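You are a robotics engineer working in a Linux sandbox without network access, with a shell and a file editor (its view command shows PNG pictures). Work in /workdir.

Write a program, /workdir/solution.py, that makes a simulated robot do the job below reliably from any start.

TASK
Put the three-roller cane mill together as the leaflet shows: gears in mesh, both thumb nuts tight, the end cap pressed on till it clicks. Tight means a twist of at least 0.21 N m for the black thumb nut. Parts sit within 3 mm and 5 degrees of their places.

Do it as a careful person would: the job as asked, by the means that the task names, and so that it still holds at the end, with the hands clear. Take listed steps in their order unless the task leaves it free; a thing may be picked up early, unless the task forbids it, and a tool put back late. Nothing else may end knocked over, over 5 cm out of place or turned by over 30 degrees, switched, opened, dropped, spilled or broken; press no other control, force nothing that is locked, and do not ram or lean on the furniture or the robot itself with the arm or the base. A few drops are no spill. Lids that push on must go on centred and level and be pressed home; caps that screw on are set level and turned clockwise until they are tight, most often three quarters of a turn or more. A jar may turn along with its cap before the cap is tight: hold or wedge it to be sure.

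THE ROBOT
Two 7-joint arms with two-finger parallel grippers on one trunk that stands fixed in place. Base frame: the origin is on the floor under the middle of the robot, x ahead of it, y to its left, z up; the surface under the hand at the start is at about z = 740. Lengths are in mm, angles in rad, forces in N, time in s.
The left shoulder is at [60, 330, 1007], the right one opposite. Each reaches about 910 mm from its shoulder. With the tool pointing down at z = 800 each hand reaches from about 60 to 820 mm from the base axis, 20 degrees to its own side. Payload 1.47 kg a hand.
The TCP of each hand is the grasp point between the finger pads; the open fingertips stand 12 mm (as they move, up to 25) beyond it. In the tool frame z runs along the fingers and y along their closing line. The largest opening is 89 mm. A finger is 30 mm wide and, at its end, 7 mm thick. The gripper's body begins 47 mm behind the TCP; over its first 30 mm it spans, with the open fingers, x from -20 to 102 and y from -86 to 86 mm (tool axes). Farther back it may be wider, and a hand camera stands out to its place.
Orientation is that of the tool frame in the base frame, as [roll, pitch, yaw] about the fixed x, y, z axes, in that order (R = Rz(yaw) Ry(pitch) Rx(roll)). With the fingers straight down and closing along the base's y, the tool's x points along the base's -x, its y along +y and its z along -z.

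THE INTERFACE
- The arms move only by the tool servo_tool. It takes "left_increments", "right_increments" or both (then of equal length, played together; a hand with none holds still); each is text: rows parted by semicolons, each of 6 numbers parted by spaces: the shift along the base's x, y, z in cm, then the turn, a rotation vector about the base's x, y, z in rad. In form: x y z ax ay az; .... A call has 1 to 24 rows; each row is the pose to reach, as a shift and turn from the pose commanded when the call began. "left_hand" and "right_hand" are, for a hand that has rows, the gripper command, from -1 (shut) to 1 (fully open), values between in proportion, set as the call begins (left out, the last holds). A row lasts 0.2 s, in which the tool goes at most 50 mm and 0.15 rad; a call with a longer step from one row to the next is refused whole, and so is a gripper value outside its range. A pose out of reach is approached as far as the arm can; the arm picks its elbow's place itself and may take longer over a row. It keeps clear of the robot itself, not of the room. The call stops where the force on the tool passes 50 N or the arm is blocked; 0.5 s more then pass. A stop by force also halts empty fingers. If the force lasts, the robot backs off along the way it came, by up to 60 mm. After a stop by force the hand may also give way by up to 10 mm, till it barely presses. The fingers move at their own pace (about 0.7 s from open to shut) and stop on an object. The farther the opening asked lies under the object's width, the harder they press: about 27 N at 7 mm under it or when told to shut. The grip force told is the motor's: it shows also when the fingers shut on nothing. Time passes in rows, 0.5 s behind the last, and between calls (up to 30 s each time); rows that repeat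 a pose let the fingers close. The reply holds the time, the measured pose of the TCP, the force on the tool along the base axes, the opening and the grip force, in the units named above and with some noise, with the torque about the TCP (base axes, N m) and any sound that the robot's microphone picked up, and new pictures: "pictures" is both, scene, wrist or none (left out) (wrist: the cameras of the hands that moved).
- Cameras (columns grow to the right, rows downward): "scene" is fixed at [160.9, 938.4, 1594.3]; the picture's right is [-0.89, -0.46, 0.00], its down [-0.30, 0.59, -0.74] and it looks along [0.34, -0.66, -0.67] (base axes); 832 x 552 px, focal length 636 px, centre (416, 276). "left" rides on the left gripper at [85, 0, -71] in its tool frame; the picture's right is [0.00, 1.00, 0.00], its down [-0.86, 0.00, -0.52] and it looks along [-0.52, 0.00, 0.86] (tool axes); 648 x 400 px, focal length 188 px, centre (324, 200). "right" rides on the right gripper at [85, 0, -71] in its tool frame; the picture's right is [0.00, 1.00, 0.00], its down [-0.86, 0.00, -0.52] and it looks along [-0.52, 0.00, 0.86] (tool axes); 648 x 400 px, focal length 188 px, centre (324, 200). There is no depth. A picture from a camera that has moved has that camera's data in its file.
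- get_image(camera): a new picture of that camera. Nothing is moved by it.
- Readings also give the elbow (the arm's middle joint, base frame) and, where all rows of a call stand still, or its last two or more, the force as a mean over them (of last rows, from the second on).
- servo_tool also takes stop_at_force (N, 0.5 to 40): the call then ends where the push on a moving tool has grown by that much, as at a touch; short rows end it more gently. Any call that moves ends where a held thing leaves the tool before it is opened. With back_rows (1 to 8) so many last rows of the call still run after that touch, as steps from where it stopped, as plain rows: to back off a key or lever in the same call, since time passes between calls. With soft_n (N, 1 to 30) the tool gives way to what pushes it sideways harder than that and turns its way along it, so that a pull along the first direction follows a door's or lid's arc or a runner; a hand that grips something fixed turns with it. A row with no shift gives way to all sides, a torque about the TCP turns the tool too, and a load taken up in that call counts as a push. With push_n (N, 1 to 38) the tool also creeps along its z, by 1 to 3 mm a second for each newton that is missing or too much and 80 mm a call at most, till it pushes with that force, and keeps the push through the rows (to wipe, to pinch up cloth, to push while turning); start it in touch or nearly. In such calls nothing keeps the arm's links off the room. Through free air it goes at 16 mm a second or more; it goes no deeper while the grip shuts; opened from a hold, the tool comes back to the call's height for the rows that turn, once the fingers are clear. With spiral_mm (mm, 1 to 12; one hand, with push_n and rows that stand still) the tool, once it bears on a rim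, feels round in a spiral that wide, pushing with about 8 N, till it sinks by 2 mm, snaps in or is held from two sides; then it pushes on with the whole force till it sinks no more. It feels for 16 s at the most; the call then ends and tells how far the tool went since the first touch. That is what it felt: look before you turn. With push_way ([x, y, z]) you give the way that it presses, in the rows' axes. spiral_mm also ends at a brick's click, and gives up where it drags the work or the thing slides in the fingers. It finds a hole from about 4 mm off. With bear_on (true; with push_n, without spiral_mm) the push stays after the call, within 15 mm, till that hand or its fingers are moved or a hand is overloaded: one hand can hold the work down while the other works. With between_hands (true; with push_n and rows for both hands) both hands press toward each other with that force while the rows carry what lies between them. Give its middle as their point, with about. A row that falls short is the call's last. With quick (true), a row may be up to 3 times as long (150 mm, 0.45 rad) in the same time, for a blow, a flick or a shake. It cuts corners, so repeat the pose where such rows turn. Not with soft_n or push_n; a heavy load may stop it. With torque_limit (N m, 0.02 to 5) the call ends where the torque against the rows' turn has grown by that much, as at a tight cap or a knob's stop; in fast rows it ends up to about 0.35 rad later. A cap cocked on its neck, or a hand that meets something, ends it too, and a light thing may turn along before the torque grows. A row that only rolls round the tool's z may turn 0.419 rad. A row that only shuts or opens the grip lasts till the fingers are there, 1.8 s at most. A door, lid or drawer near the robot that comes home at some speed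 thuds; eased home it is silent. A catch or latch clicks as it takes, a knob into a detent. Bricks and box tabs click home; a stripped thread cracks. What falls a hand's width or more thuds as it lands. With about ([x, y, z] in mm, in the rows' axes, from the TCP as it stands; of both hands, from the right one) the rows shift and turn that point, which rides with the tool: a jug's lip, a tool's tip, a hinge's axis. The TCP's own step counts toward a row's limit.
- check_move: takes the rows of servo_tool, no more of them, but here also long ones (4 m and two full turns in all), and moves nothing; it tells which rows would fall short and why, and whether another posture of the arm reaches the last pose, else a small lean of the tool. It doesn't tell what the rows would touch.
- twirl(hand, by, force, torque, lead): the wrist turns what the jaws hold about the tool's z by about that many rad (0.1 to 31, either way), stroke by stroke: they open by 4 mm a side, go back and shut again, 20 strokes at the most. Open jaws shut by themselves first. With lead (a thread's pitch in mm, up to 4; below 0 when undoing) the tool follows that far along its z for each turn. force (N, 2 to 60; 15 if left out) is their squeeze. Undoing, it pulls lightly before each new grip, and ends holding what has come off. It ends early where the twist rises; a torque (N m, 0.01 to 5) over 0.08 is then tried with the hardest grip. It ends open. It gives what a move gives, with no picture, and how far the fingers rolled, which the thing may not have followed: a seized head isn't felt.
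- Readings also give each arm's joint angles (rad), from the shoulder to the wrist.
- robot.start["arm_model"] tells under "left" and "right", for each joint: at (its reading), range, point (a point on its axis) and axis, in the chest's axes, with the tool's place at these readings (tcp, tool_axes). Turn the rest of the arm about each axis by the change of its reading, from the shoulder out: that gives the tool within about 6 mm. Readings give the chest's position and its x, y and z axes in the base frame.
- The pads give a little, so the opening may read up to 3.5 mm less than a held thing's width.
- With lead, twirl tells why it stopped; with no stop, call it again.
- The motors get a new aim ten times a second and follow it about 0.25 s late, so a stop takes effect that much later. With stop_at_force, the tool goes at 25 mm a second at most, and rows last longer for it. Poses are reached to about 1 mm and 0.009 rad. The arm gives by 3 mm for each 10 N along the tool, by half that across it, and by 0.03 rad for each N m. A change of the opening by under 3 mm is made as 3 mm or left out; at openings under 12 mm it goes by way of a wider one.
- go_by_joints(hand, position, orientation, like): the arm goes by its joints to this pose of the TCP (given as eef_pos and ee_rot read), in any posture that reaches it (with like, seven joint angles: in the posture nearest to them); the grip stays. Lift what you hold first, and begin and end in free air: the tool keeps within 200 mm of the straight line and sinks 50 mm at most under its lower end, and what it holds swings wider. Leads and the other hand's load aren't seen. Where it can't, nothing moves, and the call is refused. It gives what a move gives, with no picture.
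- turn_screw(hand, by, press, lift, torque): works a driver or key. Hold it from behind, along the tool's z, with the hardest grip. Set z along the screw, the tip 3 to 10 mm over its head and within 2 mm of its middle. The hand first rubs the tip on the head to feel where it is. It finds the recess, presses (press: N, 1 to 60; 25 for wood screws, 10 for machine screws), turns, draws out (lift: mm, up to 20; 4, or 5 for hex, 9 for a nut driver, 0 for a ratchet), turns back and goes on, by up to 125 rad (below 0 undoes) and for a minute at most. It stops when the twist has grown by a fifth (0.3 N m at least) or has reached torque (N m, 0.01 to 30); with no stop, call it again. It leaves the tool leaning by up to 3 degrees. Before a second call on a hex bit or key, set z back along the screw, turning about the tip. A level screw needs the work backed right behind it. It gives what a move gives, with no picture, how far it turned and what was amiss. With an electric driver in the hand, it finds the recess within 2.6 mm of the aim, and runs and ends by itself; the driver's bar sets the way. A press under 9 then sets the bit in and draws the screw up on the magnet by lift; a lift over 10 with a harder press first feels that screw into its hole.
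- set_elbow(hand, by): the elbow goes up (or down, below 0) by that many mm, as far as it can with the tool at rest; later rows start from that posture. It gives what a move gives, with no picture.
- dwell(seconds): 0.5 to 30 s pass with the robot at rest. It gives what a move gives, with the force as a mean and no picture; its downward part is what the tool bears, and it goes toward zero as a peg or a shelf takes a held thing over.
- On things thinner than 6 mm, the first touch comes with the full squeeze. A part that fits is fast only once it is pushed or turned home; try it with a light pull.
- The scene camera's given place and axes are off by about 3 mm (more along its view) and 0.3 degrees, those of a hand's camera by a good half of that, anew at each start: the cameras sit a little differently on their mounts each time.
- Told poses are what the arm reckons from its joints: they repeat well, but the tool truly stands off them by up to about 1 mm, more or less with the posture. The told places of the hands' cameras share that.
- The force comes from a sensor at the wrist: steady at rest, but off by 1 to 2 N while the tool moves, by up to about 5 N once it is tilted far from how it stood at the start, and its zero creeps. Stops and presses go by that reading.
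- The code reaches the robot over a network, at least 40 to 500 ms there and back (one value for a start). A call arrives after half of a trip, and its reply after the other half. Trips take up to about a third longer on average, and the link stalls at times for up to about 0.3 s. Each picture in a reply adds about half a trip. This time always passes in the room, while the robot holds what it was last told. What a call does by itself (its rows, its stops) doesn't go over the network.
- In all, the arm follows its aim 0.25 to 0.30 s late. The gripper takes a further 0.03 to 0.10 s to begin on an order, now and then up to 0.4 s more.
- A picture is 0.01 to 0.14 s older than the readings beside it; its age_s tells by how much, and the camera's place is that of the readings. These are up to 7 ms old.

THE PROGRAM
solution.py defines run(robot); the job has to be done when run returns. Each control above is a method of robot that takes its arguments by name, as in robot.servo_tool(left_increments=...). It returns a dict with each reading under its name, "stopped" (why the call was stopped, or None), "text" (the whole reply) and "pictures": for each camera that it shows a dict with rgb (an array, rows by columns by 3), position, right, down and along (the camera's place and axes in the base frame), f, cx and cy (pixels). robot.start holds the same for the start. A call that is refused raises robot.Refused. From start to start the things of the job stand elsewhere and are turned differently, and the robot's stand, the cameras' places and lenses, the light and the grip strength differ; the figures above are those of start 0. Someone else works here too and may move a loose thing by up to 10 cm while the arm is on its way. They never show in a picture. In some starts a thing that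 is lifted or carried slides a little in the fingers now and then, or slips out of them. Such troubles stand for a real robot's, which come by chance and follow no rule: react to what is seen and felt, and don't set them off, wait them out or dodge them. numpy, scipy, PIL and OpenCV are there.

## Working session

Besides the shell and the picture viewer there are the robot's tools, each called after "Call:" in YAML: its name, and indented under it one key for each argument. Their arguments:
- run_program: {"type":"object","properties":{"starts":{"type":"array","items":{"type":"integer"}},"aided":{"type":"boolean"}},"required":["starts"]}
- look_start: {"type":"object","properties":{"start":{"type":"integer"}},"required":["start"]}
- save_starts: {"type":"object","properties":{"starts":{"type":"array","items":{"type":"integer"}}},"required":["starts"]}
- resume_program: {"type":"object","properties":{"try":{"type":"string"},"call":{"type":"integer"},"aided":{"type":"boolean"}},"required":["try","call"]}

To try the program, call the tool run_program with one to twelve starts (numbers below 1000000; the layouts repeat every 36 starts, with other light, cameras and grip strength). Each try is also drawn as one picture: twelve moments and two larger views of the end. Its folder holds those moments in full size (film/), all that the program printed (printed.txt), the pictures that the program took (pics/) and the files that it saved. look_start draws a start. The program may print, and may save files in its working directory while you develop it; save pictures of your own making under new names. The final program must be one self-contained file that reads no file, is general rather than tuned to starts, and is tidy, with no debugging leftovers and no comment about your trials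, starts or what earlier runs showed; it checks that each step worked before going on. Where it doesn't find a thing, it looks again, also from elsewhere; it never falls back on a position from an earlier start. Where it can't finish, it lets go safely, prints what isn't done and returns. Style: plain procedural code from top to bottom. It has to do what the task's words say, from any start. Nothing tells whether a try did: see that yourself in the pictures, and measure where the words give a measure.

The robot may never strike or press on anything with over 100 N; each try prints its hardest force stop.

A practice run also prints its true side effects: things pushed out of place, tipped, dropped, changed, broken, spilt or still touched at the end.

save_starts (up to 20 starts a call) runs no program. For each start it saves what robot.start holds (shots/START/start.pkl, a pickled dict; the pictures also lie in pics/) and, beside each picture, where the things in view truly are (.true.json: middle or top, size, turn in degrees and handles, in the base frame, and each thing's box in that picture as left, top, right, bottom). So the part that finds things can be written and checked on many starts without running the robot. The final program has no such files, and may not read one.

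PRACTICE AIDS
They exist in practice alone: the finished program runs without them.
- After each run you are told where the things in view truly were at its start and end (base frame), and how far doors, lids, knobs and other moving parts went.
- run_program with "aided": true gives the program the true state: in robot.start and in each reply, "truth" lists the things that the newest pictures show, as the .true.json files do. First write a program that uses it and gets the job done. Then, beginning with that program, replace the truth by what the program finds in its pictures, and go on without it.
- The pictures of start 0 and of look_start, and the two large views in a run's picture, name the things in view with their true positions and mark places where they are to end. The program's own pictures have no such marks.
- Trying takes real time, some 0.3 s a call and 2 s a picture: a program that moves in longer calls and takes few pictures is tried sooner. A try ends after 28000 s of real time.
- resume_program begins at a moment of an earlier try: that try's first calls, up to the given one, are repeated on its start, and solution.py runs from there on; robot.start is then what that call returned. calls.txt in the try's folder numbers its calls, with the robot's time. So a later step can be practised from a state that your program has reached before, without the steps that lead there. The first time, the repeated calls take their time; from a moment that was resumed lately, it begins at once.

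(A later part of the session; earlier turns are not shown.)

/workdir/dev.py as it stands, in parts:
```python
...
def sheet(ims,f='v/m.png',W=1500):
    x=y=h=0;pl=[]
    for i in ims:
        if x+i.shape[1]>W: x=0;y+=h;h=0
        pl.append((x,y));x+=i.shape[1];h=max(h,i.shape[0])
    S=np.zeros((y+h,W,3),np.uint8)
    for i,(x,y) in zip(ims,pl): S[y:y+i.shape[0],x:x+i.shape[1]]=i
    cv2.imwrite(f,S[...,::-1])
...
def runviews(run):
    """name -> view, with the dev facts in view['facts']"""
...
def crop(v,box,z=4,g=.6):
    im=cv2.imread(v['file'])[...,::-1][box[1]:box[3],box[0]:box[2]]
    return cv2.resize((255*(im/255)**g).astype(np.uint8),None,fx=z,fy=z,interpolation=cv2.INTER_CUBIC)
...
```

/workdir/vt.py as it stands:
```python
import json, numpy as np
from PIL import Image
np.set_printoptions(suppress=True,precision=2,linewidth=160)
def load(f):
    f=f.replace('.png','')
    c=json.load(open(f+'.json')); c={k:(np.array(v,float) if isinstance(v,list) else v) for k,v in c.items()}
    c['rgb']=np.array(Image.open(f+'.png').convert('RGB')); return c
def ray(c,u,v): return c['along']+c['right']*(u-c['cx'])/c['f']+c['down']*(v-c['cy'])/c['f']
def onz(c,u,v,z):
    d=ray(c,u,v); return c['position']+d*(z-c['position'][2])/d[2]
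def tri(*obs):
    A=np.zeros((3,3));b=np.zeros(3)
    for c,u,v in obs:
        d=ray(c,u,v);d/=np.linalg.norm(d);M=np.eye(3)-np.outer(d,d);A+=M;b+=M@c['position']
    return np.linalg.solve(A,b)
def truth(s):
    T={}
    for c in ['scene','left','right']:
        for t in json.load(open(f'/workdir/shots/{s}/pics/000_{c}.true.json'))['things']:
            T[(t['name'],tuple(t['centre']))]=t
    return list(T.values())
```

Call:
run_program:
  starts: [65,36,44,48,49,51,52,53,54,55,57,58]
  aided: true

```text
start 65: the program ran to its end; ended at 1528 s after 569 calls; force stops 1, the hardest at 50 N; side effects: none; picture: runs/025_start65/film.png
truly, at the start (base frame, mm): red mill bed middle [631.0, 216.0, 798.0], turned -89.0 degrees; pale short roller middle [625.0, 655.0, 799.0], turned 86.0 degrees; brass bush middle [770.0, 227.0, 751.0], turned -9.0 degrees; yellow gear middle [557.0, -191.0, 746.0], turned 161.0 degrees; dark long roller middle [770.0, 446.0, 810.0], turned -160.0 degrees; brass bush middle [520.0, 613.0, 751.0], turned -156.0 degrees; yellow gear middle [709.0, -77.0, 746.0], turned 6.0 degrees; pale short roller middle [594.0, 530.0, 799.0], turned 141.0 degrees; brass bush middle [823.0, 572.0, 751.0], turned 150.0 degrees; yellow gear middle [761.0, -196.0, 746.0], turned 102.0 degrees; aluminium pillar middle [447.0, 316.0, 777.0], turned 121.0 degrees; aluminium pillar middle [454.0, 550.0, 777.0], turned 61.0 degrees; red bridge plate middle [540.0, 288.0, 747.0], turned -90.0 degrees; mill crank middle [555.0, 28.0, 767.0], turned 8.0 degrees; black thumb nut middle [736.0, 90.0, 747.0], turned -31.0 degrees; black thumb nut middle [652.0, -177.0, 747.0], turned 1.0 degrees
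truly, at the end (base frame, mm): red mill bed middle [631.0, 216.0, 798.0], turned -89.0 degrees; pale short roller middle [632.0, 169.0, 816.0], turned 16.0 degrees; yellow gear middle [631.0, 215.0, 863.0], turned -89.0 degrees; dark long roller middle [631.0, 216.0, 827.0], turned -179.0 degrees; yellow gear middle [632.0, 168.0, 863.0], turned 16.0 degrees; pale short roller middle [630.0, 264.0, 815.0], turned 106.0 degrees; yellow gear middle [630.0, 264.0, 863.0], turned 106.0 degrees; aluminium pillar middle [632.0, 99.0, 797.0], turned 2.0 degrees; red bridge plate middle [631.0, 216.0, 841.0], turned -89.0 degrees; mill crank middle [633.0, 156.0, 897.0], turned -89.0 degrees; black thumb nut middle [633.0, 98.0, 855.0], turned 80.0 degrees; black thumb nut middle [629.0, 334.0, 855.0], turned 104.0 degrees; green end cap middle [632.0, 215.0, 897.0], turned 157.0 degrees; wooden roller holder middle [710.0, 550.0, 749.0], turned -90.0 degrees
Trying again: the left arm was stopped on its way
Trying again: the gear slipped out of the fingers
Trying again: the crank slipped out of the fingers
The mill is together.

start 36: the program ran to its end; ended at 1231 s after 431 calls; force stops 0; side effects: none; picture: runs/025_start36/film.png
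truly, at the start (base frame, mm): red mill bed middle [607.0, 176.0, 798.0], turned -87.0 degrees; pale short roller middle [438.0, 569.0, 799.0], turned -66.0 degrees; brass bush middle [535.0, 401.0, 751.0], turned 171.0 degrees; yellow gear middle [462.0, -23.0, 746.0], turned 160.0 degrees; dark long roller middle [519.0, 473.0, 810.0], turned 20.0 degrees; brass bush middle [591.0, 578.0, 751.0], turned -174.0 degrees; yellow gear middle [721.0, -83.0, 746.0], turned 147.0 degrees; pale short roller middle [761.0, 265.0, 799.0], turned 178.0 degrees; brass bush middle [732.0, 488.0, 751.0], turned 123.0 degrees; yellow gear middle [726.0, -236.0, 746.0], turned -122.0 degrees; aluminium pillar middle [518.0, 196.0, 777.0], turned -143.0 degrees; aluminium pillar middle [671.0, 663.0, 777.0], turned -87.0 degrees; red bridge plate middle [399.0, 360.0, 747.0], turned 106.0 degrees; mill crank middle [422.0, 105.0, 767.0], turned 85.0 degrees; black thumb nut middle [484.0, 139.0, 747.0], turned -32.0 degrees; black thumb nut middle [573.0, -127.0, 747.0], turned 101.0 degrees
truly, at the end (base frame, mm): red mill bed middle [607.0, 175.0, 798.0], turned -87.0 degrees; pale short roller middle [610.0, 127.0, 816.0], turned -163.0 degrees; yellow gear middle [605.0, 224.0, 863.0], turned -71.0 degrees; dark long roller middle [607.0, 175.0, 827.0], turned 3.0 degrees; yellow gear middle [608.0, 174.0, 863.0], turned -87.0 degrees; pale short roller middle [605.0, 224.0, 815.0], turned -163.0 degrees; yellow gear middle [610.0, 127.0, 863.0], turned -163.0 degrees; aluminium pillar middle [613.0, 57.0, 797.0], turned -110.0 degrees; aluminium pillar middle [602.0, 293.0, 797.0], turned -114.0 degrees; red bridge plate middle [608.0, 175.0, 841.0], turned 93.0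 degrees; mill crank middle [611.0, 115.0, 897.0], turned -87.0 degrees; black thumb nut middle [613.0, 58.0, 855.0], turned 26.0 degrees; black thumb nut middle [602.0, 293.0, 855.0], turned -101.0 degrees; green end cap middle [608.0, 174.0, 897.0], turned 73.0 degrees; wooden roller holder middle [660.0, 500.0, 749.0], turned -90.0 degrees
Trying again: the pillar is not where it was
Trying again: the nut slipped out of the fingers
Trying again: the gear slipped out of the fingers
The mill is together.

start 44: the program ran to its end; ended at 1106 s after 380 calls; force stops 0; side effects: none; picture: runs/025_start44/film.png
truly, at the start (base frame, mm): red mill bed middle [537.0, 124.0, 798.0], turned -86.0 degrees; pale short roller middle [439.0, 458.0, 799.0], turned 59.0 degrees; brass bush middle [359.0, 450.0, 751.0], turned -73.0 degrees; yellow gear middle [532.0, -118.0, 746.0], turned 111.0 degrees; dark long roller middle [689.0, 366.0, 810.0], turned -77.0 degrees; brass bush middle [513.0, 634.0, 751.0], turned -8.0 degrees; yellow gear middle [511.0, -221.0, 746.0], turned -70.0 degrees; pale short roller middle [445.0, 547.0, 799.0], turned 50.0 degrees; brass bush middle [520.0, 390.0, 751.0], turned -112.0 degrees; yellow gear middle [616.0, -238.0, 746.0], turned -62.0 degrees; aluminium pillar middle [411.0, 387.0, 777.0], turned 146.0 degrees; aluminium pillar middle [719.0, 457.0, 777.0], turned -71.0 degrees; red bridge plate middle [409.0, 122.0, 747.0], turned -87.0 degrees; mill crank middle [329.0, -13.0, 767.0], turned -71.0 degrees; black thumb nut middle [694.0, 87.0, 747.0], turned -150.0 degrees; black thumb nut middle [719.0, -50.0, 747.0], turned 33.0 degrees
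truly, at the end (base frame, mm): red mill bed middle [537.0, 124.0, 798.0], turned -86.0 degrees; pale short roller middle [534.0, 172.0, 816.0], turned 19.0 degrees; brass bush middle [534.0, 172.0, 846.0], turned -115.0 degrees; yellow gear middle [534.0, 172.0, 863.0], turned 109.0 degrees; dark long roller middle [537.0, 123.0, 827.0], turned -85.0 degrees; yellow gear middle [541.0, 75.0, 863.0], turned -71.0 degrees; pale short roller middle [541.0, 76.0, 816.0], turned 19.0 degrees; yellow gear middle [538.0, 123.0, 863.0], turned 6.0 degrees; aluminium pillar middle [546.0, 6.0, 797.0], turned 105.0 degrees; aluminium pillar middle [528.0, 241.0, 797.0], turned -111.0 degrees; red bridge plate middle [537.0, 124.0, 841.0], turned -86.0 degrees; mill crank middle [543.0, 64.0, 897.0], turned -85.0 degrees; black thumb nut middle [546.0, 6.0, 855.0], turned -115.0 degrees; black thumb nut middle [528.0, 241.0, 855.0], turned 95.0 degrees; green end cap middle [538.0, 123.0, 897.0], turned -148.0 degrees; wooden roller holder middle [610.0, 450.0, 749.0], turned -90.0 degrees
The mill is together.

start 48: the program ran to its end; ended at 1300 s after 435 calls; force stops 0; side effects: none; picture: runs/025_start48/film.png
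truly, at the start (base frame, mm): red mill bed middle [618.0, 141.0, 798.0], turned -89.0 degrees; pale short roller middle [691.0, 630.0, 799.0], turned 44.0 degrees; brass bush middle [641.0, 332.0, 751.0], turned 8.0 degrees; yellow gear middle [749.0, 234.0, 746.0], turned 31.0 degrees; dark long roller middle [848.0, 501.0, 810.0], turned 147.0 degrees; brass bush middle [477.0, 379.0, 751.0], turned 165.0 degrees; yellow gear middle [510.0, -85.0, 746.0], turned 118.0 degrees; pale short roller middle [803.0, 408.0, 799.0], turned 140.0 degrees; brass bush middle [475.0, 317.0, 751.0], turned -31.0 degrees; yellow gear middle [646.0, -115.0, 746.0], turned 14.0 degrees; aluminium pillar middle [559.0, 498.0, 777.0], turned -1.0 degrees; aluminium pillar middle [474.0, 508.0, 777.0], turned 32.0 degrees; red bridge plate middle [489.0, 143.0, 747.0], turned -76.0 degrees; mill crank middle [743.0, -7.0, 767.0], turned 73.0 degrees; black thumb nut middle [812.0, 83.0, 747.0], turned -175.0 degrees; black thumb nut middle [674.0, -46.0, 747.0], turned -176.0 degrees
truly, at the end (base frame, mm): red mill bed middle [618.0, 141.0, 798.0], turned -89.0 degrees; pale short roller middle [619.0, 93.0, 815.0], turned 16.0 degrees; yellow gear middle [617.0, 189.0, 863.0], turned -74.0 degrees; dark long roller middle [618.0, 141.0, 827.0], turned 3.0 degrees; yellow gear middle [619.0, 92.0, 863.0], turned 106.0 degrees; pale short roller middle [617.0, 189.0, 815.0], turned 106.0 degrees; yellow gear middle [618.0, 140.0, 863.0], turned 2.0 degrees; aluminium pillar middle [620.0, 23.0, 797.0], turned -44.0 degrees; aluminium pillar middle [616.0, 259.0, 797.0], turned 3.0 degrees; red bridge plate middle [618.0, 141.0, 841.0], turned -89.0 degrees; mill crank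 middle [621.0, 81.0, 897.0], turned -87.0 degrees; black thumb nut middle [616.0, 259.0, 855.0], turned -154.0 degrees; black thumb nut middle [620.0, 23.0, 855.0], turned -113.0 degrees; green end cap middle [618.0, 140.0, 897.0], turned 135.0 degrees; wooden roller holder middle [710.0, 450.0, 749.0], turned -90.0 degrees
The mill is together.

start 49: the program ran to its end; ended at 1090 s after 366 calls; force stops 0; side effects: none; picture: runs/025_start49/film.png
truly, at the start (base frame, mm): red mill bed middle [527.0, 230.0, 798.0], turned -92.0 degrees; pale short roller middle [474.0, 544.0, 799.0], turned 6.0 degrees; brass bush middle [703.0, 181.0, 751.0], turned 137.0 degrees; yellow gear middle [543.0, -83.0, 746.0], turned 70.0 degrees; dark long roller middle [700.0, 350.0, 810.0], turned 127.0 degrees; brass bush middle [413.0, 563.0, 751.0], turned -91.0 degrees; yellow gear middle [628.0, -43.0, 746.0], turned 79.0 degrees; pale short roller middle [394.0, 455.0, 799.0], turned 74.0 degrees; brass bush middle [477.0, 431.0, 751.0], turned 133.0 degrees; yellow gear middle [570.0, -172.0, 746.0], turned -123.0 degrees; aluminium pillar middle [547.0, 507.0, 777.0], turned -128.0 degrees; aluminium pillar middle [335.0, 360.0, 777.0], turned 141.0 degrees; red bridge plate middle [393.0, 157.0, 747.0], turned 91.0 degrees; mill crank middle [455.0, -24.0, 771.0], turned -92.0 degrees; black thumb nut middle [659.0, 262.0, 747.0], turned -122.0 degrees; black thumb nut middle [346.0, -155.0, 747.0], turned 114.0 degrees
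truly, at the end (base frame, mm): red mill bed middle [527.0, 230.0, 798.0], turned -92.0 degrees; pale short roller middle [525.0, 181.0, 815.0], turned -76.0 degrees; yellow gear middle [525.0, 181.0, 863.0], turned 12.0 degrees; dark long roller middle [527.0, 229.0, 827.0], turned 88.0 degrees; yellow gear middle [528.0, 277.0, 863.0], turned 104.0 degrees; pale short roller middle [528.0, 277.0, 815.0], turned 13.0 degrees; yellow gear middle [527.0, 229.0, 863.0], turned 178.0 degrees; aluminium pillar middle [523.0, 112.0, 797.0], turned -175.0 degrees; red bridge plate middle [527.0, 230.0, 841.0], turned 88.0 degrees; mill crank middle [525.0, 169.0, 897.0], turned -92.0 degrees; black thumb nut middle [523.0, 112.0, 855.0], turned -77.0 degrees; black thumb nut middle [530.0, 348.0, 855.0], turned -126.0 degrees; green end cap middle [527.0, 228.0, 897.0], turned -30.0 degrees; wooden roller holder middle [610.0, 500.0, 749.0], turned -90.0 degrees
Trying again: the fingers missed the bush
The mill is together.

start 51: the program ran to its end; ended at 1256 s after 387 calls; force stops 0; side effects: none; picture: runs/025_start51/film.png
truly, at the start (base frame, mm): red mill bed middle [476.0, 287.0, 798.0], turned -90.0 degrees; pale short roller middle [425.0, 644.0, 799.0], turned -65.0 degrees; brass bush middle [489.0, 501.0, 751.0], turned -43.0 degrees; yellow gear middle [623.0, 282.0, 746.0], turned 103.0 degrees; dark long roller middle [643.0, 184.0, 810.0], turned -1.0 degrees; brass bush middle [299.0, 552.0, 751.0], turned 139.0 degrees; yellow gear middle [558.0, -44.0, 746.0], turned 75.0 degrees; pale short roller middle [721.0, 633.0, 799.0], turned 170.0 degrees; brass bush middle [643.0, 611.0, 751.0], turned -170.0 degrees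; yellow gear middle [465.0, -109.0, 746.0], turned 118.0 degrees; aluminium pillar middle [363.0, 731.0, 777.0], turned 180.0 degrees; aluminium pillar middle [577.0, 343.0, 777.0], turned -86.0 degrees; red bridge plate middle [367.0, 342.0, 747.0], turned -95.0 degrees; mill crank middle [343.0, 40.0, 767.0], turned -1.0 degrees; black thumb nut middle [714.0, -90.0, 747.0], turned -150.0 degrees; black thumb nut middle [469.0, -220.0, 747.0], turned 122.0 degrees
truly, at the end (base frame, mm): red mill bed middle [476.0, 287.0, 798.0], turned -90.0 degrees; pale short roller middle [476.0, 239.0, 816.0], turned -165.0 degrees; yellow gear middle [475.0, 285.0, 863.0], turned 180.0 degrees; dark long roller middle [476.0, 286.0, 827.0], turned -1.0 degrees; brass bush middle [476.0, 239.0, 846.0], turned 100.0 degrees; yellow gear middle [476.0, 238.0, 863.0], turned 16.0 degrees; pale short roller middle [476.0, 335.0, 816.0], turned 105.0 degrees; yellow gear middle [476.0, 336.0, 863.0], turned 105.0 degrees; aluminium pillar middle [475.0, 404.0, 797.0], turned -179.0 degrees; aluminium pillar middle [477.0, 169.0, 797.0], turned -115.0 degrees; red bridge plate middle [476.0, 286.0, 841.0], turned -90.0 degrees; mill crank middle [474.0, 226.0, 897.0], turned -91.0 degrees; black thumb nut middle [475.0, 405.0, 855.0], turned -46.0 degrees; black thumb nut middle [477.0, 169.0, 855.0], turned -147.0 degrees; green end cap middle [475.0, 285.0, 897.0], turned 52.0 degrees; wooden roller holder middle [560.0, 600.0, 749.0], turned -90.0 degrees
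Trying again: the fingers missed the bush
The mill is together.

start 52: the program ran to its end; ended at 1535 s after 482 calls; force stops 0; side effects: none; picture: runs/025_start52/film.png
truly, at the start (base frame, mm): red mill bed middle [549.0, 172.0, 798.0], turned -82.0 degrees; pale short roller middle [373.0, 493.0, 799.0], turned 9.0 degrees; brass bush middle [682.0, 454.0, 751.0], turned 33.0 degrees; yellow gear middle [644.0, -283.0, 746.0], turned -57.0 degrees; dark long roller middle [693.0, 319.0, 810.0], turned -80.0 degrees; brass bush middle [441.0, 168.0, 751.0], turned 97.0 degrees; yellow gear middle [700.0, -77.0, 746.0], turned -161.0 degrees; pale short roller middle [710.0, 224.0, 799.0], turned 29.0 degrees; brass bush middle [669.0, 651.0, 751.0], turned 15.0 degrees; yellow gear middle [679.0, 31.0, 746.0], turned 29.0 degrees; aluminium pillar middle [518.0, 359.0, 777.0], turned -60.0 degrees; aluminium pillar middle [536.0, 610.0, 777.0], turned 168.0 degrees; red bridge plate middle [345.0, 293.0, 747.0], turned 84.0 degrees; mill crank middle [545.0, -173.0, 767.0], turned 88.0 degrees; black thumb nut middle [345.0, -119.0, 747.0], turned 85.0 degrees; black thumb nut middle [424.0, 74.0, 747.0], turned -79.0 degrees
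truly, at the end (base frame, mm): red mill bed middle [549.0, 173.0, 798.0], turned -82.0 degrees; pale short roller middle [556.0, 125.0, 815.0], turned -67.0 degrees; yellow gear middle [557.0, 125.0, 863.0], turned 22.0 degrees; dark long roller middle [550.0, 173.0, 827.0], turned -82.0 degrees; brass bush middle [543.0, 221.0, 846.0], turned 136.0 degrees; yellow gear middle [550.0, 172.0, 863.0], turned -172.0 degrees; pale short roller middle [543.0, 220.0, 815.0], turned 22.0 degrees; brass bush middle [557.0, 126.0, 846.0], turned -84.0 degrees; yellow gear middle [543.0, 221.0, 863.0], turned 113.0 degrees; aluminium pillar middle [566.0, 56.0, 797.0], turned -96.0 degrees; aluminium pillar middle [533.0, 289.0, 797.0], turned 114.0 degrees; red bridge plate middle [550.0, 173.0, 841.0], turned 98.0 degrees; mill crank middle [558.0, 114.0, 897.0], turned -82.0 degrees; black thumb nut middle [533.0, 289.0, 855.0], turned -151.0 degrees; black thumb nut middle [566.0, 56.0, 855.0], turned 3.0 degrees; green end cap middle [550.0, 172.0, 897.0], turned -155.0 degrees
Trying again: the bush slipped out of the fingers
Trying again: the bush is not where it was
Trying again: the fingers missed the bush
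Trying again: the bush is not where it was
The mill is together.

start 53: the program ran to its end; ended at 1440 s after 461 calls; force stops 0; side effects: none; picture: runs/025_start53/film.png
truly, at the start (base frame, mm): red mill bed middle [568.0, 264.0, 798.0], turned -84.0 degrees; pale short roller middle [539.0, 675.0, 799.0], turned 94.0 degrees; brass bush middle [776.0, 545.0, 751.0], turned 36.0 degrees; yellow gear middle [751.0, 61.0, 746.0], turned 80.0 degrees; dark long roller middle [719.0, 335.0, 810.0], turned -128.0 degrees; brass bush middle [734.0, 407.0, 751.0], turned 107.0 degrees; yellow gear middle [745.0, 154.0, 746.0], turned -18.0 degrees; pale short roller middle [563.0, 492.0, 799.0], turned -26.0 degrees; brass bush middle [385.0, 562.0, 751.0], turned -105.0 degrees; yellow gear middle [703.0, -58.0, 746.0], turned -125.0 degrees; aluminium pillar middle [475.0, 582.0, 777.0], turned -7.0 degrees; aluminium pillar middle [464.0, 665.0, 777.0], turned -28.0 degrees; red bridge plate middle [440.0, 314.0, 747.0], turned -99.0 degrees; mill crank middle [513.0, 41.0, 767.0], turned -6.0 degrees; black thumb nut middle [681.0, 258.0, 747.0], turned -151.0 degrees; black thumb nut middle [673.0, 122.0, 747.0], turned 152.0 degrees
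truly, at the end (base frame, mm): red mill bed middle [568.0, 264.0, 798.0], turned -84.0 degrees; pale short roller middle [563.0, 312.0, 815.0], turned 21.0 degrees; yellow gear middle [573.0, 216.0, 862.0], turned 111.0 degrees; dark long roller middle [568.0, 264.0, 827.0], turned -175.0 degrees; brass bush middle [573.0, 216.0, 844.0], turned 96.0 degrees; yellow gear middle [563.0, 312.0, 862.0], turned -68.0 degrees; pale short roller middle [573.0, 216.0, 816.0], turned -65.0 degrees; yellow gear middle [568.0, 263.0, 863.0], turned -85.0 degrees; aluminium pillar middle [556.0, 382.0, 797.0], turned -46.0 degrees; aluminium pillar middle [597.0, 185.0, 790.0], turned -87.0 degrees; red bridge plate middle [568.0, 264.0, 840.0], turned -84.0 degrees; mill crank middle [574.0, 204.0, 896.0], turned -85.0 degrees; black thumb nut middle [580.0, 147.0, 853.0], turned 178.0 degrees; black thumb nut middle [555.0, 382.0, 856.0], turned -90.0 degrees; green end cap middle [568.0, 262.0, 896.0], turned -98.0 degrees; wooden roller holder middle [662.0, 600.0, 749.0], turned -89.0 degrees
Trying again: the pale roller does not go in
Trying again: the gear slipped out of the fingers
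The mill is together.

start 54: the program ran to its end; ended at 1091 s after 378 calls; force stops 0; side effects: none; picture: runs/025_start54/film.png
truly, at the start (base frame, mm): red mill bed middle [535.0, 151.0, 798.0], turned 91.0 degrees; pale short roller middle [766.0, 571.0, 799.0], turned 35.0 degrees; brass bush middle [447.0, 547.0, 751.0], turned -9.0 degrees; yellow gear middle [679.0, 177.0, 746.0], turned 118.0 degrees; dark long roller middle [534.0, 369.0, 810.0], turned -15.0 degrees; brass bush middle [396.0, 421.0, 751.0], turned 81.0 degrees; yellow gear middle [357.0, -143.0, 746.0], turned 6.0 degrees; pale short roller middle [503.0, 456.0, 799.0], turned -81.0 degrees; brass bush middle [343.0, 515.0, 751.0], turned -123.0 degrees; yellow gear middle [455.0, -269.0, 746.0], turned -101.0 degrees; aluminium pillar middle [334.0, 424.0, 777.0], turned 113.0 degrees; aluminium pillar middle [542.0, 593.0, 777.0], turned 98.0 degrees; red bridge plate middle [415.0, 235.0, 747.0], turned -104.0 degrees; mill crank middle [479.0, -126.0, 771.0], turned -63.0 degrees; black thumb nut middle [435.0, -12.0, 747.0], turned -32.0 degrees; black thumb nut middle [744.0, -240.0, 747.0], turned -45.0 degrees
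truly, at the end (base frame, mm): red mill bed middle [535.0, 150.0, 798.0], turned 91.0 degrees; pale short roller middle [535.0, 199.0, 815.0], turned -74.0 degrees; yellow gear middle [536.0, 150.0, 863.0], turned 179.0 degrees; dark long roller middle [535.0, 150.0, 827.0], turned -91.0 degrees; yellow gear middle [535.0, 199.0, 863.0], turned 106.0 degrees; pale short roller middle [536.0, 103.0, 816.0], turned -164.0 degrees; yellow gear middle [535.0, 102.0, 863.0], turned -74.0 degrees; aluminium pillar middle [534.0, 268.0, 797.0], turned 113.0 degrees; aluminium pillar middle [536.0, 33.0, 797.0], turned 39.0 degrees; red bridge plate middle [535.0, 151.0, 841.0], turned -90.0 degrees; mill crank middle [536.0, 90.0, 897.0], turned -91.0 degrees; black thumb nut middle [536.0, 32.0, 855.0], turned 13.0 degrees; black thumb nut middle [534.0, 268.0, 855.0], turned 75.0 degrees; green end cap middle [536.0, 149.0, 897.0], turned 36.0 degrees; wooden roller holder middle [610.0, 450.0, 749.0], turned -90.0 degrees
The mill is together.

start 55: the program ran to its end; ended at 1242 s after 454 calls; force stops 0; side effects: none; picture: runs/025_start55/film.png
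truly, at the start (base frame, mm): red mill bed middle [540.0, 250.0, 798.0], turned -90.0 degrees; pale short roller middle [531.0, 592.0, 799.0], turned -64.0 degrees; brass bush middle [441.0, 490.0, 751.0], turned 33.0 degrees; yellow gear middle [756.0, -43.0, 746.0], turned -142.0 degrees; dark long roller middle [527.0, 489.0, 810.0], turned -138.0 degrees; brass bush middle [385.0, 592.0, 751.0], turned -91.0 degrees; yellow gear middle [666.0, 98.0, 746.0], turned -23.0 degrees; pale short roller middle [357.0, 515.0, 799.0], turned 145.0 degrees; brass bush middle [637.0, 318.0, 751.0], turned 28.0 degrees; yellow gear middle [647.0, -90.0, 746.0], turned 122.0 degrees; aluminium pillar middle [722.0, 204.0, 777.0], turned -25.0 degrees; aluminium pillar middle [441.0, 685.0, 777.0], turned 24.0 degrees; red bridge plate middle [413.0, 249.0, 747.0], turned -72.0 degrees; mill crank middle [483.0, -155.0, 767.0], turned 1.0 degrees; black thumb nut middle [570.0, -60.0, 747.0], turned 111.0 degrees; black thumb nut middle [544.0, 39.0, 747.0], turned -155.0 degrees
truly, at the end (base frame, mm): red mill bed middle [540.0, 250.0, 798.0], turned -90.0 degrees; pale short roller middle [540.0, 202.0, 815.0], turned -165.0 degrees; yellow gear middle [540.0, 201.0, 863.0], turned -165.0 degrees; dark long roller middle [540.0, 250.0, 827.0], turned -179.0 degrees; brass bush middle [540.0, 201.0, 846.0], turned -119.0 degrees; yellow gear middle [540.0, 298.0, 863.0], turned -75.0 degrees; pale short roller middle [540.0, 298.0, 815.0], turned 105.0 degrees; yellow gear middle [541.0, 249.0, 863.0], turned -90.0 degrees; aluminium pillar middle [540.0, 132.0, 797.0], turned -40.0 degrees; aluminium pillar middle [540.0, 368.0, 797.0], turned 16.0 degrees;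 red bridge plate middle [540.0, 249.0, 841.0], turned -90.0 degrees; mill crank middle [541.0, 190.0, 897.0], turned -89.0 degrees; black thumb nut middle [540.0, 368.0, 855.0], turned -158.0 degrees; black thumb nut middle [540.0, 132.0, 855.0], turned -71.0 degrees; green end cap middle [541.0, 249.0, 897.0], turned 2.0 degrees; wooden roller holder middle [610.0, 550.0, 749.0], turned -90.0 degrees
Trying again: the gear is not where it was
Trying again: the crank slipped out of the fingers
The mill is together.

start 57: the program ran to its end; ended at 1040 s after 364 calls; force stops 0; side effects: none; picture: runs/025_start57/film.png
truly, at the start (base frame, mm): red mill bed middle [549.0, 242.0, 798.0], turned -90.0 degrees; pale short roller middle [529.0, 437.0, 799.0], turned 64.0 degrees; brass bush middle [407.0, 726.0, 751.0], turned 129.0 degrees; yellow gear middle [696.0, 193.0, 746.0], turned 102.0 degrees; dark long roller middle [615.0, 710.0, 810.0], turned -72.0 degrees; brass bush middle [371.0, 369.0, 751.0], turned -1.0 degrees; yellow gear middle [635.0, 23.0, 746.0], turned -44.0 degrees; pale short roller middle [454.0, 562.0, 799.0], turned -12.0 degrees; brass bush middle [457.0, 465.0, 751.0], turned 130.0 degrees; yellow gear middle [517.0, -146.0, 746.0], turned -87.0 degrees; aluminium pillar middle [548.0, 509.0, 777.0], turned 131.0 degrees; aluminium pillar middle [665.0, 301.0, 777.0], turned -34.0 degrees; red bridge plate middle [346.0, 157.0, 747.0], turned -102.0 degrees; mill crank middle [436.0, 279.0, 767.0], turned -97.0 degrees; black thumb nut middle [587.0, -87.0, 747.0], turned -173.0 degrees; black thumb nut middle [639.0, 118.0, 747.0], turned 102.0 degrees
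truly, at the end (base frame, mm): red mill bed middle [549.0, 242.0, 798.0], turned -90.0 degrees; pale short roller middle [549.0, 290.0, 816.0], turned 15.0 degrees; yellow gear middle [549.0, 291.0, 863.0], turned 15.0 degrees; dark long roller middle [548.0, 242.0, 827.0], turned -90.0 degrees; yellow gear middle [548.0, 193.0, 863.0], turned -75.0 degrees; pale short roller middle [548.0, 194.0, 815.0], turned -75.0 degrees; brass bush middle [548.0, 194.0, 846.0], turned 115.0 degrees; yellow gear middle [548.0, 242.0, 863.0], turned 90.0 degrees; aluminium pillar middle [550.0, 360.0, 797.0], turned 161.0 degrees; aluminium pillar middle [548.0, 124.0, 797.0], turned -50.0 degrees; red bridge plate middle [548.0, 243.0, 841.0], turned -90.0 degrees; mill crank middle [547.0, 182.0, 897.0], turned -90.0 degrees; black thumb nut middle [548.0, 124.0, 855.0], turned -86.0 degrees; black thumb nut middle [549.0, 360.0, 855.0], turned 177.0 degrees; green end cap middle [548.0, 241.0, 897.0], turned -13.0 degrees; wooden roller holder middle [610.0, 550.0, 749.0], turned -90.0 degrees
The mill is together.

start 58: the program ran to its end; ended at 1272 s after 440 calls; force stops 0; side effects: none; picture: runs/025_start58/film.png
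truly, at the start (base frame, mm): red mill bed middle [583.0, 207.0, 798.0], turned -91.0 degrees; pale short roller middle [736.0, 404.0, 799.0], turned 37.0 degrees; brass bush middle [586.0, 418.0, 751.0], turned -90.0 degrees; yellow gear middle [696.0, 130.0, 746.0], turned -116.0 degrees; dark long roller middle [792.0, 529.0, 810.0], turned -68.0 degrees; brass bush middle [496.0, 644.0, 751.0], turned 162.0 degrees; yellow gear middle [407.0, -32.0, 746.0], turned -44.0 degrees; pale short roller middle [471.0, 410.0, 799.0], turned 144.0 degrees; brass bush middle [398.0, 394.0, 751.0], turned 123.0 degrees; yellow gear middle [640.0, -149.0, 746.0], turned -37.0 degrees; aluminium pillar middle [745.0, 616.0, 777.0], turned -143.0 degrees; aluminium pillar middle [692.0, 222.0, 777.0], turned 43.0 degrees; red bridge plate middle [476.0, 209.0, 747.0], turned -88.0 degrees; mill crank middle [515.0, -253.0, 767.0], turned -169.0 degrees; black thumb nut middle [775.0, -257.0, 747.0], turned -149.0 degrees; black thumb nut middle [711.0, -239.0, 747.0], turned -116.0 degrees
truly, at the end (base frame, mm): red mill bed middle [583.0, 207.0, 798.0], turned -91.0 degrees; pale short roller middle [583.0, 254.0, 815.0], turned 14.0 degrees; brass bush middle [583.0, 254.0, 846.0], turned -122.0 degrees; yellow gear middle [583.0, 159.0, 863.0], turned -164.0 degrees; dark long roller middle [583.0, 207.0, 827.0], turned 178.0 degrees; yellow gear middle [584.0, 254.0, 863.0], turned -75.0 degrees; pale short roller middle [583.0, 159.0, 815.0], turned 106.0 degrees; yellow gear middle [583.0, 206.0, 863.0], turned -92.0 degrees; aluminium pillar middle [584.0, 324.0, 797.0], turned 171.0 degrees; aluminium pillar middle [582.0, 89.0, 797.0], turned 27.0 degrees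; red bridge plate middle [583.0, 207.0, 841.0], turned -91.0 degrees; mill crank middle [580.0, 147.0, 897.0], turned -92.0 degrees; black thumb nut middle [584.0, 325.0, 855.0], turned -13.0 degrees; black thumb nut middle [582.0, 89.0, 855.0], turned -49.0 degrees; green end cap middle [582.0, 206.0, 897.0], turned 61.0 degrees; wooden roller holder middle [660.0, 500.0, 749.0], turned -90.0 degrees
Trying again: the pillar is not where it was
Trying again: the plate is not where it was
The mill is together.
```

```bash
cd /workdir; ./lg 025_start53 'STEP|TROUBLE|SEATED|LOWER|PUSH|SPIRAL|SURVEY|mill ' 150 | head -70
```

```text
  42.0 #13 SURVEY lacks []
  42.0 #13 STEP dark roller 0 cost 0.01 left 0.00 <719.4 333.6 739.6|0.0 0.0 0.0>
  80.8 #23 mill <567.5 264.5 739.9|0.0 0.0 96.4> moved [-0.61,0.32,-0.4] share 0.82 edges 0.71
  83.7 #25 mill <567.6 264.2 740.1|0.0 0.0 96.3> moved [0.08,-0.24,0.2] share 0.80 edges 0.71
  88.6 #27 LOWER dark roller [-0.01,0.16,0.32]
  91.4 #30 SEATED dark roller [0.07,0.04,-0.3] 0.00 like 0.44
  91.4 #30 STEP pale roller -48 cost 0.02 left 0.00 <563.3 492.0 739.7|0.0 0.0 0.0>
 115.8 #41 mill <567.8 264.5 740.0|0.0 0.0 96.0> moved [0.28,0.29,-0.16] share 0.75 edges 0.67
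 119.2 #43 mill <567.9 264.4 739.8|0.0 0.0 96.1> moved [0.04,-0.14,-0.16] share 0.75 edges 0.66
 124.0 #45 LOWER pale roller [0.37,-0.03,-0.03]
 126.8 #48 SEATED pale roller [-0.3,-0.3,1.76] 0.00 like 0.56
 126.8 #48 STEP pale roller 48 cost 0.04 left 0.00 <538.6 674.7 740.4|0.0 0.0 -0.0>
 151.3 #59 mill <567.6 264.7 739.8|0.0 0.0 96.1> moved [-0.27,0.32,0.04] share 0.70 edges 0.59
 154.3 #61 mill <567.8 264.5 740.0|0.0 0.0 96.2> moved [0.15,-0.26,0.16] share 0.62 edges 0.58
 157.7 #63 LOWER pale roller [2.64,0.33,20.36]
 159.3 #64 PUSH [2.51,0.31,20.25]
 176.3 #65 SPIRAL [2.44,0.49,16.36]
 179.2 #67 LOWER pale roller [1.11,-0.35,16.15]
 180.8 #68 PUSH [3.54,0.53,15.96]
 197.8 #69 SPIRAL [4.35,1.46,12.37]
 201.1 #72 LOWER pale roller [5.69,3.28,19.31]
 202.8 #73 PUSH [7.22,3.33,19.24]
 219.8 #74 SPIRAL [6.84,2.73,16.04]
 221.2 #75 TROUBLE the pale roller does not go in
 274.9 #96 mill <567.8 263.7 740.6|0.0 0.0 96.1> moved [0.07,-0.8,0.62] share 0.70 edges 0.61
 274.9 #96 SURVEY lacks []
 274.9 #96 STEP pale roller 48 cost 0.03 left 0.00 <543.7 512.4 739.8|0.0 0.0 0.0>
 297.5 #106 mill <567.6 264.2 739.8|0.0 0.0 96.0> moved [-0.25,0.54,-0.79] share 0.70 edges 0.58
 300.5 #108 mill <567.6 264.4 739.6|0.0 0.0 96.1> moved [0.04,0.23,-0.24] share 0.66 edges 0.60
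 305.2 #110 LOWER pale roller [0.37,-0.12,1.95]
 308.1 #113 SEATED pale roller [-0.04,-0.08,1.45] 0.00 like 0.42
 308.1 #113 STEP pillar -118 cost 0.02 left 0.00 <464.0 665.1 739.8|0.0 0.0 -0.0>
 334.2 #124 mill <567.7 264.5 740.1|0.0 0.0 96.2> moved [0.1,0.06,0.47] share 0.64 edges 0.60
 338.0 #126 mill <567.6 264.5 739.9|0.0 0.0 96.2> moved [-0.11,0.07,-0.14] share 0.61 edges 0.62
 353.0 #130 LOWER pillar [-0.3,-0.65,-1.94]
 356.2 #133 SEATED pillar [0.16,-0.03,-0.13] -0.00 like 0.40
 356.2 #133 STEP pillar 118 cost 0.16 left 0.00 <474.6 581.7 739.9|0.0 0.0 0.0>
 377.6 #143 mill <567.4 264.7 739.7|0.0 0.0 96.2> moved [-0.22,0.2,-0.18] share 0.83 edges 0.72
 381.6 #145 mill <567.5 264.6 740.1|0.0 0.0 96.1> moved [0.09,-0.12,0.34] share 0.62 edges 0.56
 396.4 #149 LOWER pillar [0.89,0.18,-0.62]
 399.5 #152 SEATED pillar [0.14,-0.1,-0.78] -0.00 like 0.53
 399.5 #152 STEP plate 0 cost 0.24 left 0.00 <439.4 313.7 739.7|0.0 0.0 81.3>
 421.8 #164 mill <567.3 264.1 740.5|0.0 0.0 96.0> moved [-0.19,-0.53,0.47] share 0.52 edges 0.43
 421.8 #164 mill <567.3 264.1 740.5|0.0 0.0 96.0> moved [-0.19,-0.53,0.47] share 0.52 edges 0.43
 421.8 #164 mill <567.3 264.1 740.5|0.0 0.0 96.0> moved [-0.19,-0.53,0.47] share 0.52 edges 0.43
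 429.9 #166 mill <567.3 264.1 740.5|0.0 0.0 96.0> moved [-0.0,-0.02,-0.01] share 0.52 edges 0.43
 429.9 #166 mill <567.3 264.1 740.5|0.0 0.0 96.0> moved [-0.0,-0.02,-0.01] share 0.52 edges 0.43
 429.9 #166 mill <567.3 264.1 740.5|0.0 0.0 96.0> moved [-0.0,-0.02,-0.01] share 0.52 edges 0.43
 443.8 #169 LOWER plate [0.02,0.48,-1.92]
 446.6 #172 SEATED plate [-0.41,0.1,-1.49] 0.17 like 0.82
 446.6 #172 STEP bush 0 cost 0.02 left 0.00 <384.6 561.4 740.0|0.0 0.0 0.0>
 478.9 #183 mill <567.5 264.1 739.6|0.0 0.0 96.1> moved [0.15,0.02,-0.93] share 0.75 edges 0.67
 482.6 #185 mill <567.4 264.1 739.6|0.0 0.0 96.0> moved [-0.02,0.04,-0.04] share 0.69 edges 0.64
 493.6 #188 LOWER bush [0.08,-0.23,0.39]
 496.4 #191 SEATED bush [0.1,-0.18,0.08] -0.00 like 0.76
 496.4 #191 STEP bush -48 cost 0.04 left 0.00 <734.1 406.6 740.4|0.0 0.0 0.0>
 525.1 #201 mill <567.4 263.5 739.7|0.0 0.0 96.1> moved [-0.01,-0.66,0.16] share 0.68 edges 0.64
 528.8 #203 mill <567.3 264.0 739.2|0.0 0.0 96.1> moved [-0.15,0.52,-0.56] share 0.67 edges 0.63
 536.6 #205 LOWER bush [0.03,-0.34,-0.42]
 539.7 #208 SEATED bush [0.04,-0.21,0.97] -0.00 like 0.79
 539.7 #208 STEP bush 48 cost 9.61 left 1.00 <776.6 544.4 740.0|0.0 0.0 -0.0>
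 579.9 #225 STEP bush 48 cost 0.25 left 0.00 <538.4 545.6 740.1|0.0 0.0 -0.0>
 608.7 #236 mill <567.2 264.2 739.6|0.0 0.0 96.2> moved [-0.06,0.23,0.47] share 0.76 edges 0.68
 611.3 #238 mill <567.2 264.1 739.5|0.0 0.0 96.1> moved [0.02,-0.12,-0.17] share 0.65 edges 0.62
 619.4 #240 LOWER bush [0.47,-0.48,1.01]
 622.1 #243 SEATED bush [0.19,-0.09,1.02] -0.00 like 0.77
 622.1 #243 STEP nut -118 cost 0.17 left 0.00 <681.2 257.7 740.1|0.0 0.0 0.0>
 642.3 #253 mill <567.6 264.2 739.2|0.0 0.0 96.1> moved [0.36,0.08,-0.24] share 0.61 edges 0.60
 644.9 #255 mill <567.5 264.1 739.3|0.0 0.0 96.2> moved [-0.06,-0.06,0.07] share 0.56 edges 0.57
 872.7 #268 SEATED nut [-0.06,0.22,-2.25] -0.00 like 0.72
```

```bash
cd /workdir; ./lr 025_start53 113 133 220 'travel|find'; cat > t.py <<'E'
from dev import *
V=runviews('025_start53')
for k in sorted(V):
    if 110<k<200:
        T=V[k]['facts']['truth']; T=T['things'] if isinstance(T,dict) else T
        print(k,[(t['centre'],t['tilt']) for t in T if 'pillar' in t['name']])
sheet([crop(V[k],(0,0,648,400),1.15,.7) for k in (126,133,143,164,166,172)])
E
./py t.py
```

```text
 308.1 #113 SEATED pale roller [-0.04,-0.08,1.45] 0.00 like 0.42
 308.1 #113 STEP pillar -118 cost 0.02 left 0.00 <464.0 665.1 739.8|0.0 0.0 -0.0>
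 314.0 #114 L 20 <390.6 708.0 881.8|179.9 -0.1 -30.4> err [0.02,0.06,-1.05] F [0.0,0.0,0.2] op 38.30 0.10  
 314.0 #115 view 1 pillar <463.8 665.0 739.9|0.0 0.0 0.0> [-0.23,-0.03,0.15] like 0.47 0.55
 316.7 #116 L 6 <464.2 665.2 850.9|-179.9 -0.1 -45.1> err [0.4,0.18,0.93] F [0.0,0.2,0.2] op 38.30 0.00  
 316.7 #117 view 2 pillar <463.8 665.1 740.6|0.0 0.0 -45.0> [0.04,0.1,0.74] like 0.55 0.56
 320.1 #118 L 10 <463.4 664.7 816.2|-179.9 -0.1 -45.1> err [-0.44,-0.43,-0.51] F [-0.2,0.2,0.5] op 38.30 0.00  
 321.9 #119 L 2 <464.3 665.9 816.4|179.7 0.2 -44.6> err [0.46,0.77,-0.31] F [0.2,0.2,0.3] op 23.10 21.20  
 321.9 #120 held fresh pillar change [0.79,-0.24,-0.05] [0.32,-0.02,0.0] share 0.66 edges 0.53
 323.6 #121 L 3 <463.6 665.5 828.0|179.6 0.2 -44.6> err [-0.7,-0.4,-0.4] F [0.2,-0.3,-0.8] op 23.10 20.30  
 334.2 #123 L 41 <615.3 225.2 930.6|-179.7 0.1 -113.4> err [0.66,0.05,0.61] F [0.1,0.1,-1.0] op 23.10 20.00  
 334.2 #124 held  pillar change [-0.32,0.11,-1.36] [-0.07,-5.62,0.0] share 0.25 edges 0.20
 334.2 #124 mill <567.7 264.5 740.1|0.0 0.0 96.2> moved [0.1,0.06,0.47] share 0.64 edges 0.60
 338.0 #125 L 11 <580.5 148.0 947.9|180.0 -5.2 -113.5> err [-0.77,-0.24,0.23] F [0.0,0.0,-0.6] op 23.10 20.20  
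 338.0 #126 held  pillar change [-0.59,0.11,-0.68] [0.01,-5.5,-0.0] share 0.26 edges 0.18
 338.0 #126 mill <567.6 264.5 739.9|0.0 0.0 96.2> moved [-0.11,0.07,-0.14] share 0.61 edges 0.62
 340.1 #127 L 3 <582.1 148.5 935.9|180.0 -5.2 -113.5> err [1.07,0.1,-0.12] F [0.1,-0.2,-0.5] op 23.10 20.60  
 353.0 #130 L 52 <580.6 148.1 834.4|-179.8 -5.5 -113.5> err [-0.43,-0.3,1.05] F [-1.1,-0.4,1.6] op 23.10 20.30  
 353.0 #130 LOWER pillar [-0.3,-0.65,-1.94]
 354.8 #131 L 2 <580.5 149.2 833.5|-179.8 -5.6 -113.5> err [-0.1,1.1,-0.9] F [-0.1,0.2,0.1] op 38.30 0.10  
 356.2 #132 L 3 <580.8 148.7 883.4|-179.9 -5.6 -113.5> err [0.3,-0.5,-0.1] F [0.0,0.2,0.3] op 38.30 0.10  
 356.2 #133 SEATED pillar [0.16,-0.03,-0.13] -0.00 like 0.40
 356.2 #133 STEP pillar 118 cost 0.16 left 0.00 <474.6 581.7 739.9|0.0 0.0 0.0>
113 [([475.0, 582.0, 777.0], 0), ([464.0, 665.0, 777.0], 0)]
115 [([475.0, 582.0, 777.0], 0), ([464.0, 665.0, 777.0], 0)]
117 [([475.0, 582.0, 777.0], 0), ([464.0, 665.0, 777.0], 0)]
120 [([475.0, 582.0, 777.0], 0), ([464.0, 666.0, 777.0], 1)]
124 [([475.0, 582.0, 777.0], 0), ([630.0, 264.0, 890.0], 50)]
126 [([475.0, 582.0, 777.0], 0), ([594.0, 183.0, 904.0], 45)]
133 [([475.0, 582.0, 777.0], 0), ([596.0, 184.0, 791.0], 53)]
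135 [([475.0, 582.0, 777.0], 0), ([596.0, 184.0, 791.0], 53)]
137 [([475.0, 582.0, 777.0], 0), ([596.0, 184.0, 791.0], 53)]
140 [([475.0, 582.0, 777.0], 0), ([596.0, 184.0, 791.0], 53)]
143 [([590.0, 459.0, 845.0], 0), ([596.0, 184.0, 791.0], 53)]
145 [([555.0, 381.0, 909.0], 0), ([596.0, 184.0, 791.0], 53)]
152 [([556.0, 382.0, 797.0], 0), ([596.0, 184.0, 791.0], 53)]
154 [([556.0, 382.0, 797.0], 0), ([596.0, 184.0, 791.0], 53)]
156 [([556.0, 382.0, 797.0], 0), ([596.0, 184.0, 791.0], 53)]
159 [([556.0, 382.0, 797.0], 0), ([596.0, 184.0, 791.0], 53)]
162 [([556.0, 382.0, 797.0], 0), ([596.0, 184.0, 791.0], 53)]
164 [([556.0, 382.0, 797.0], 0), ([596.0, 184.0, 791.0], 53)]
166 [([556.0, 382.0, 797.0], 0), ([596.0, 184.0, 791.0], 53)]
172 [([556.0, 382.0, 797.0], 0), ([596.0, 184.0, 791.0], 53)]
174 [([556.0, 382.0, 797.0], 0), ([596.0, 184.0, 791.0], 53)]
176 [([556.0, 382.0, 797.0], 0), ([596.0, 184.0, 791.0], 53)]
179 [([556.0, 382.0, 797.0], 0), ([596.0, 184.0, 791.0], 53)]
183 [([556.0, 382.0, 797.0], 0), ([596.0, 184.0, 791.0], 53)]
185 [([556.0, 382.0, 797.0], 0), ([596.0, 184.0, 791.0], 53)]
191 [([556.0, 382.0, 797.0], 0), ([596.0, 184.0, 791.0], 54)]
193 [([556.0, 382.0, 797.0], 0), ([596.0, 184.0, 791.0], 54)]
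195 [([556.0, 382.0, 797.0], 0), ([596.0, 184.0, 791.0], 54)]
198 [([556.0, 382.0, 797.0], 0), ([596.0, 184.0, 791.0], 54)]
```

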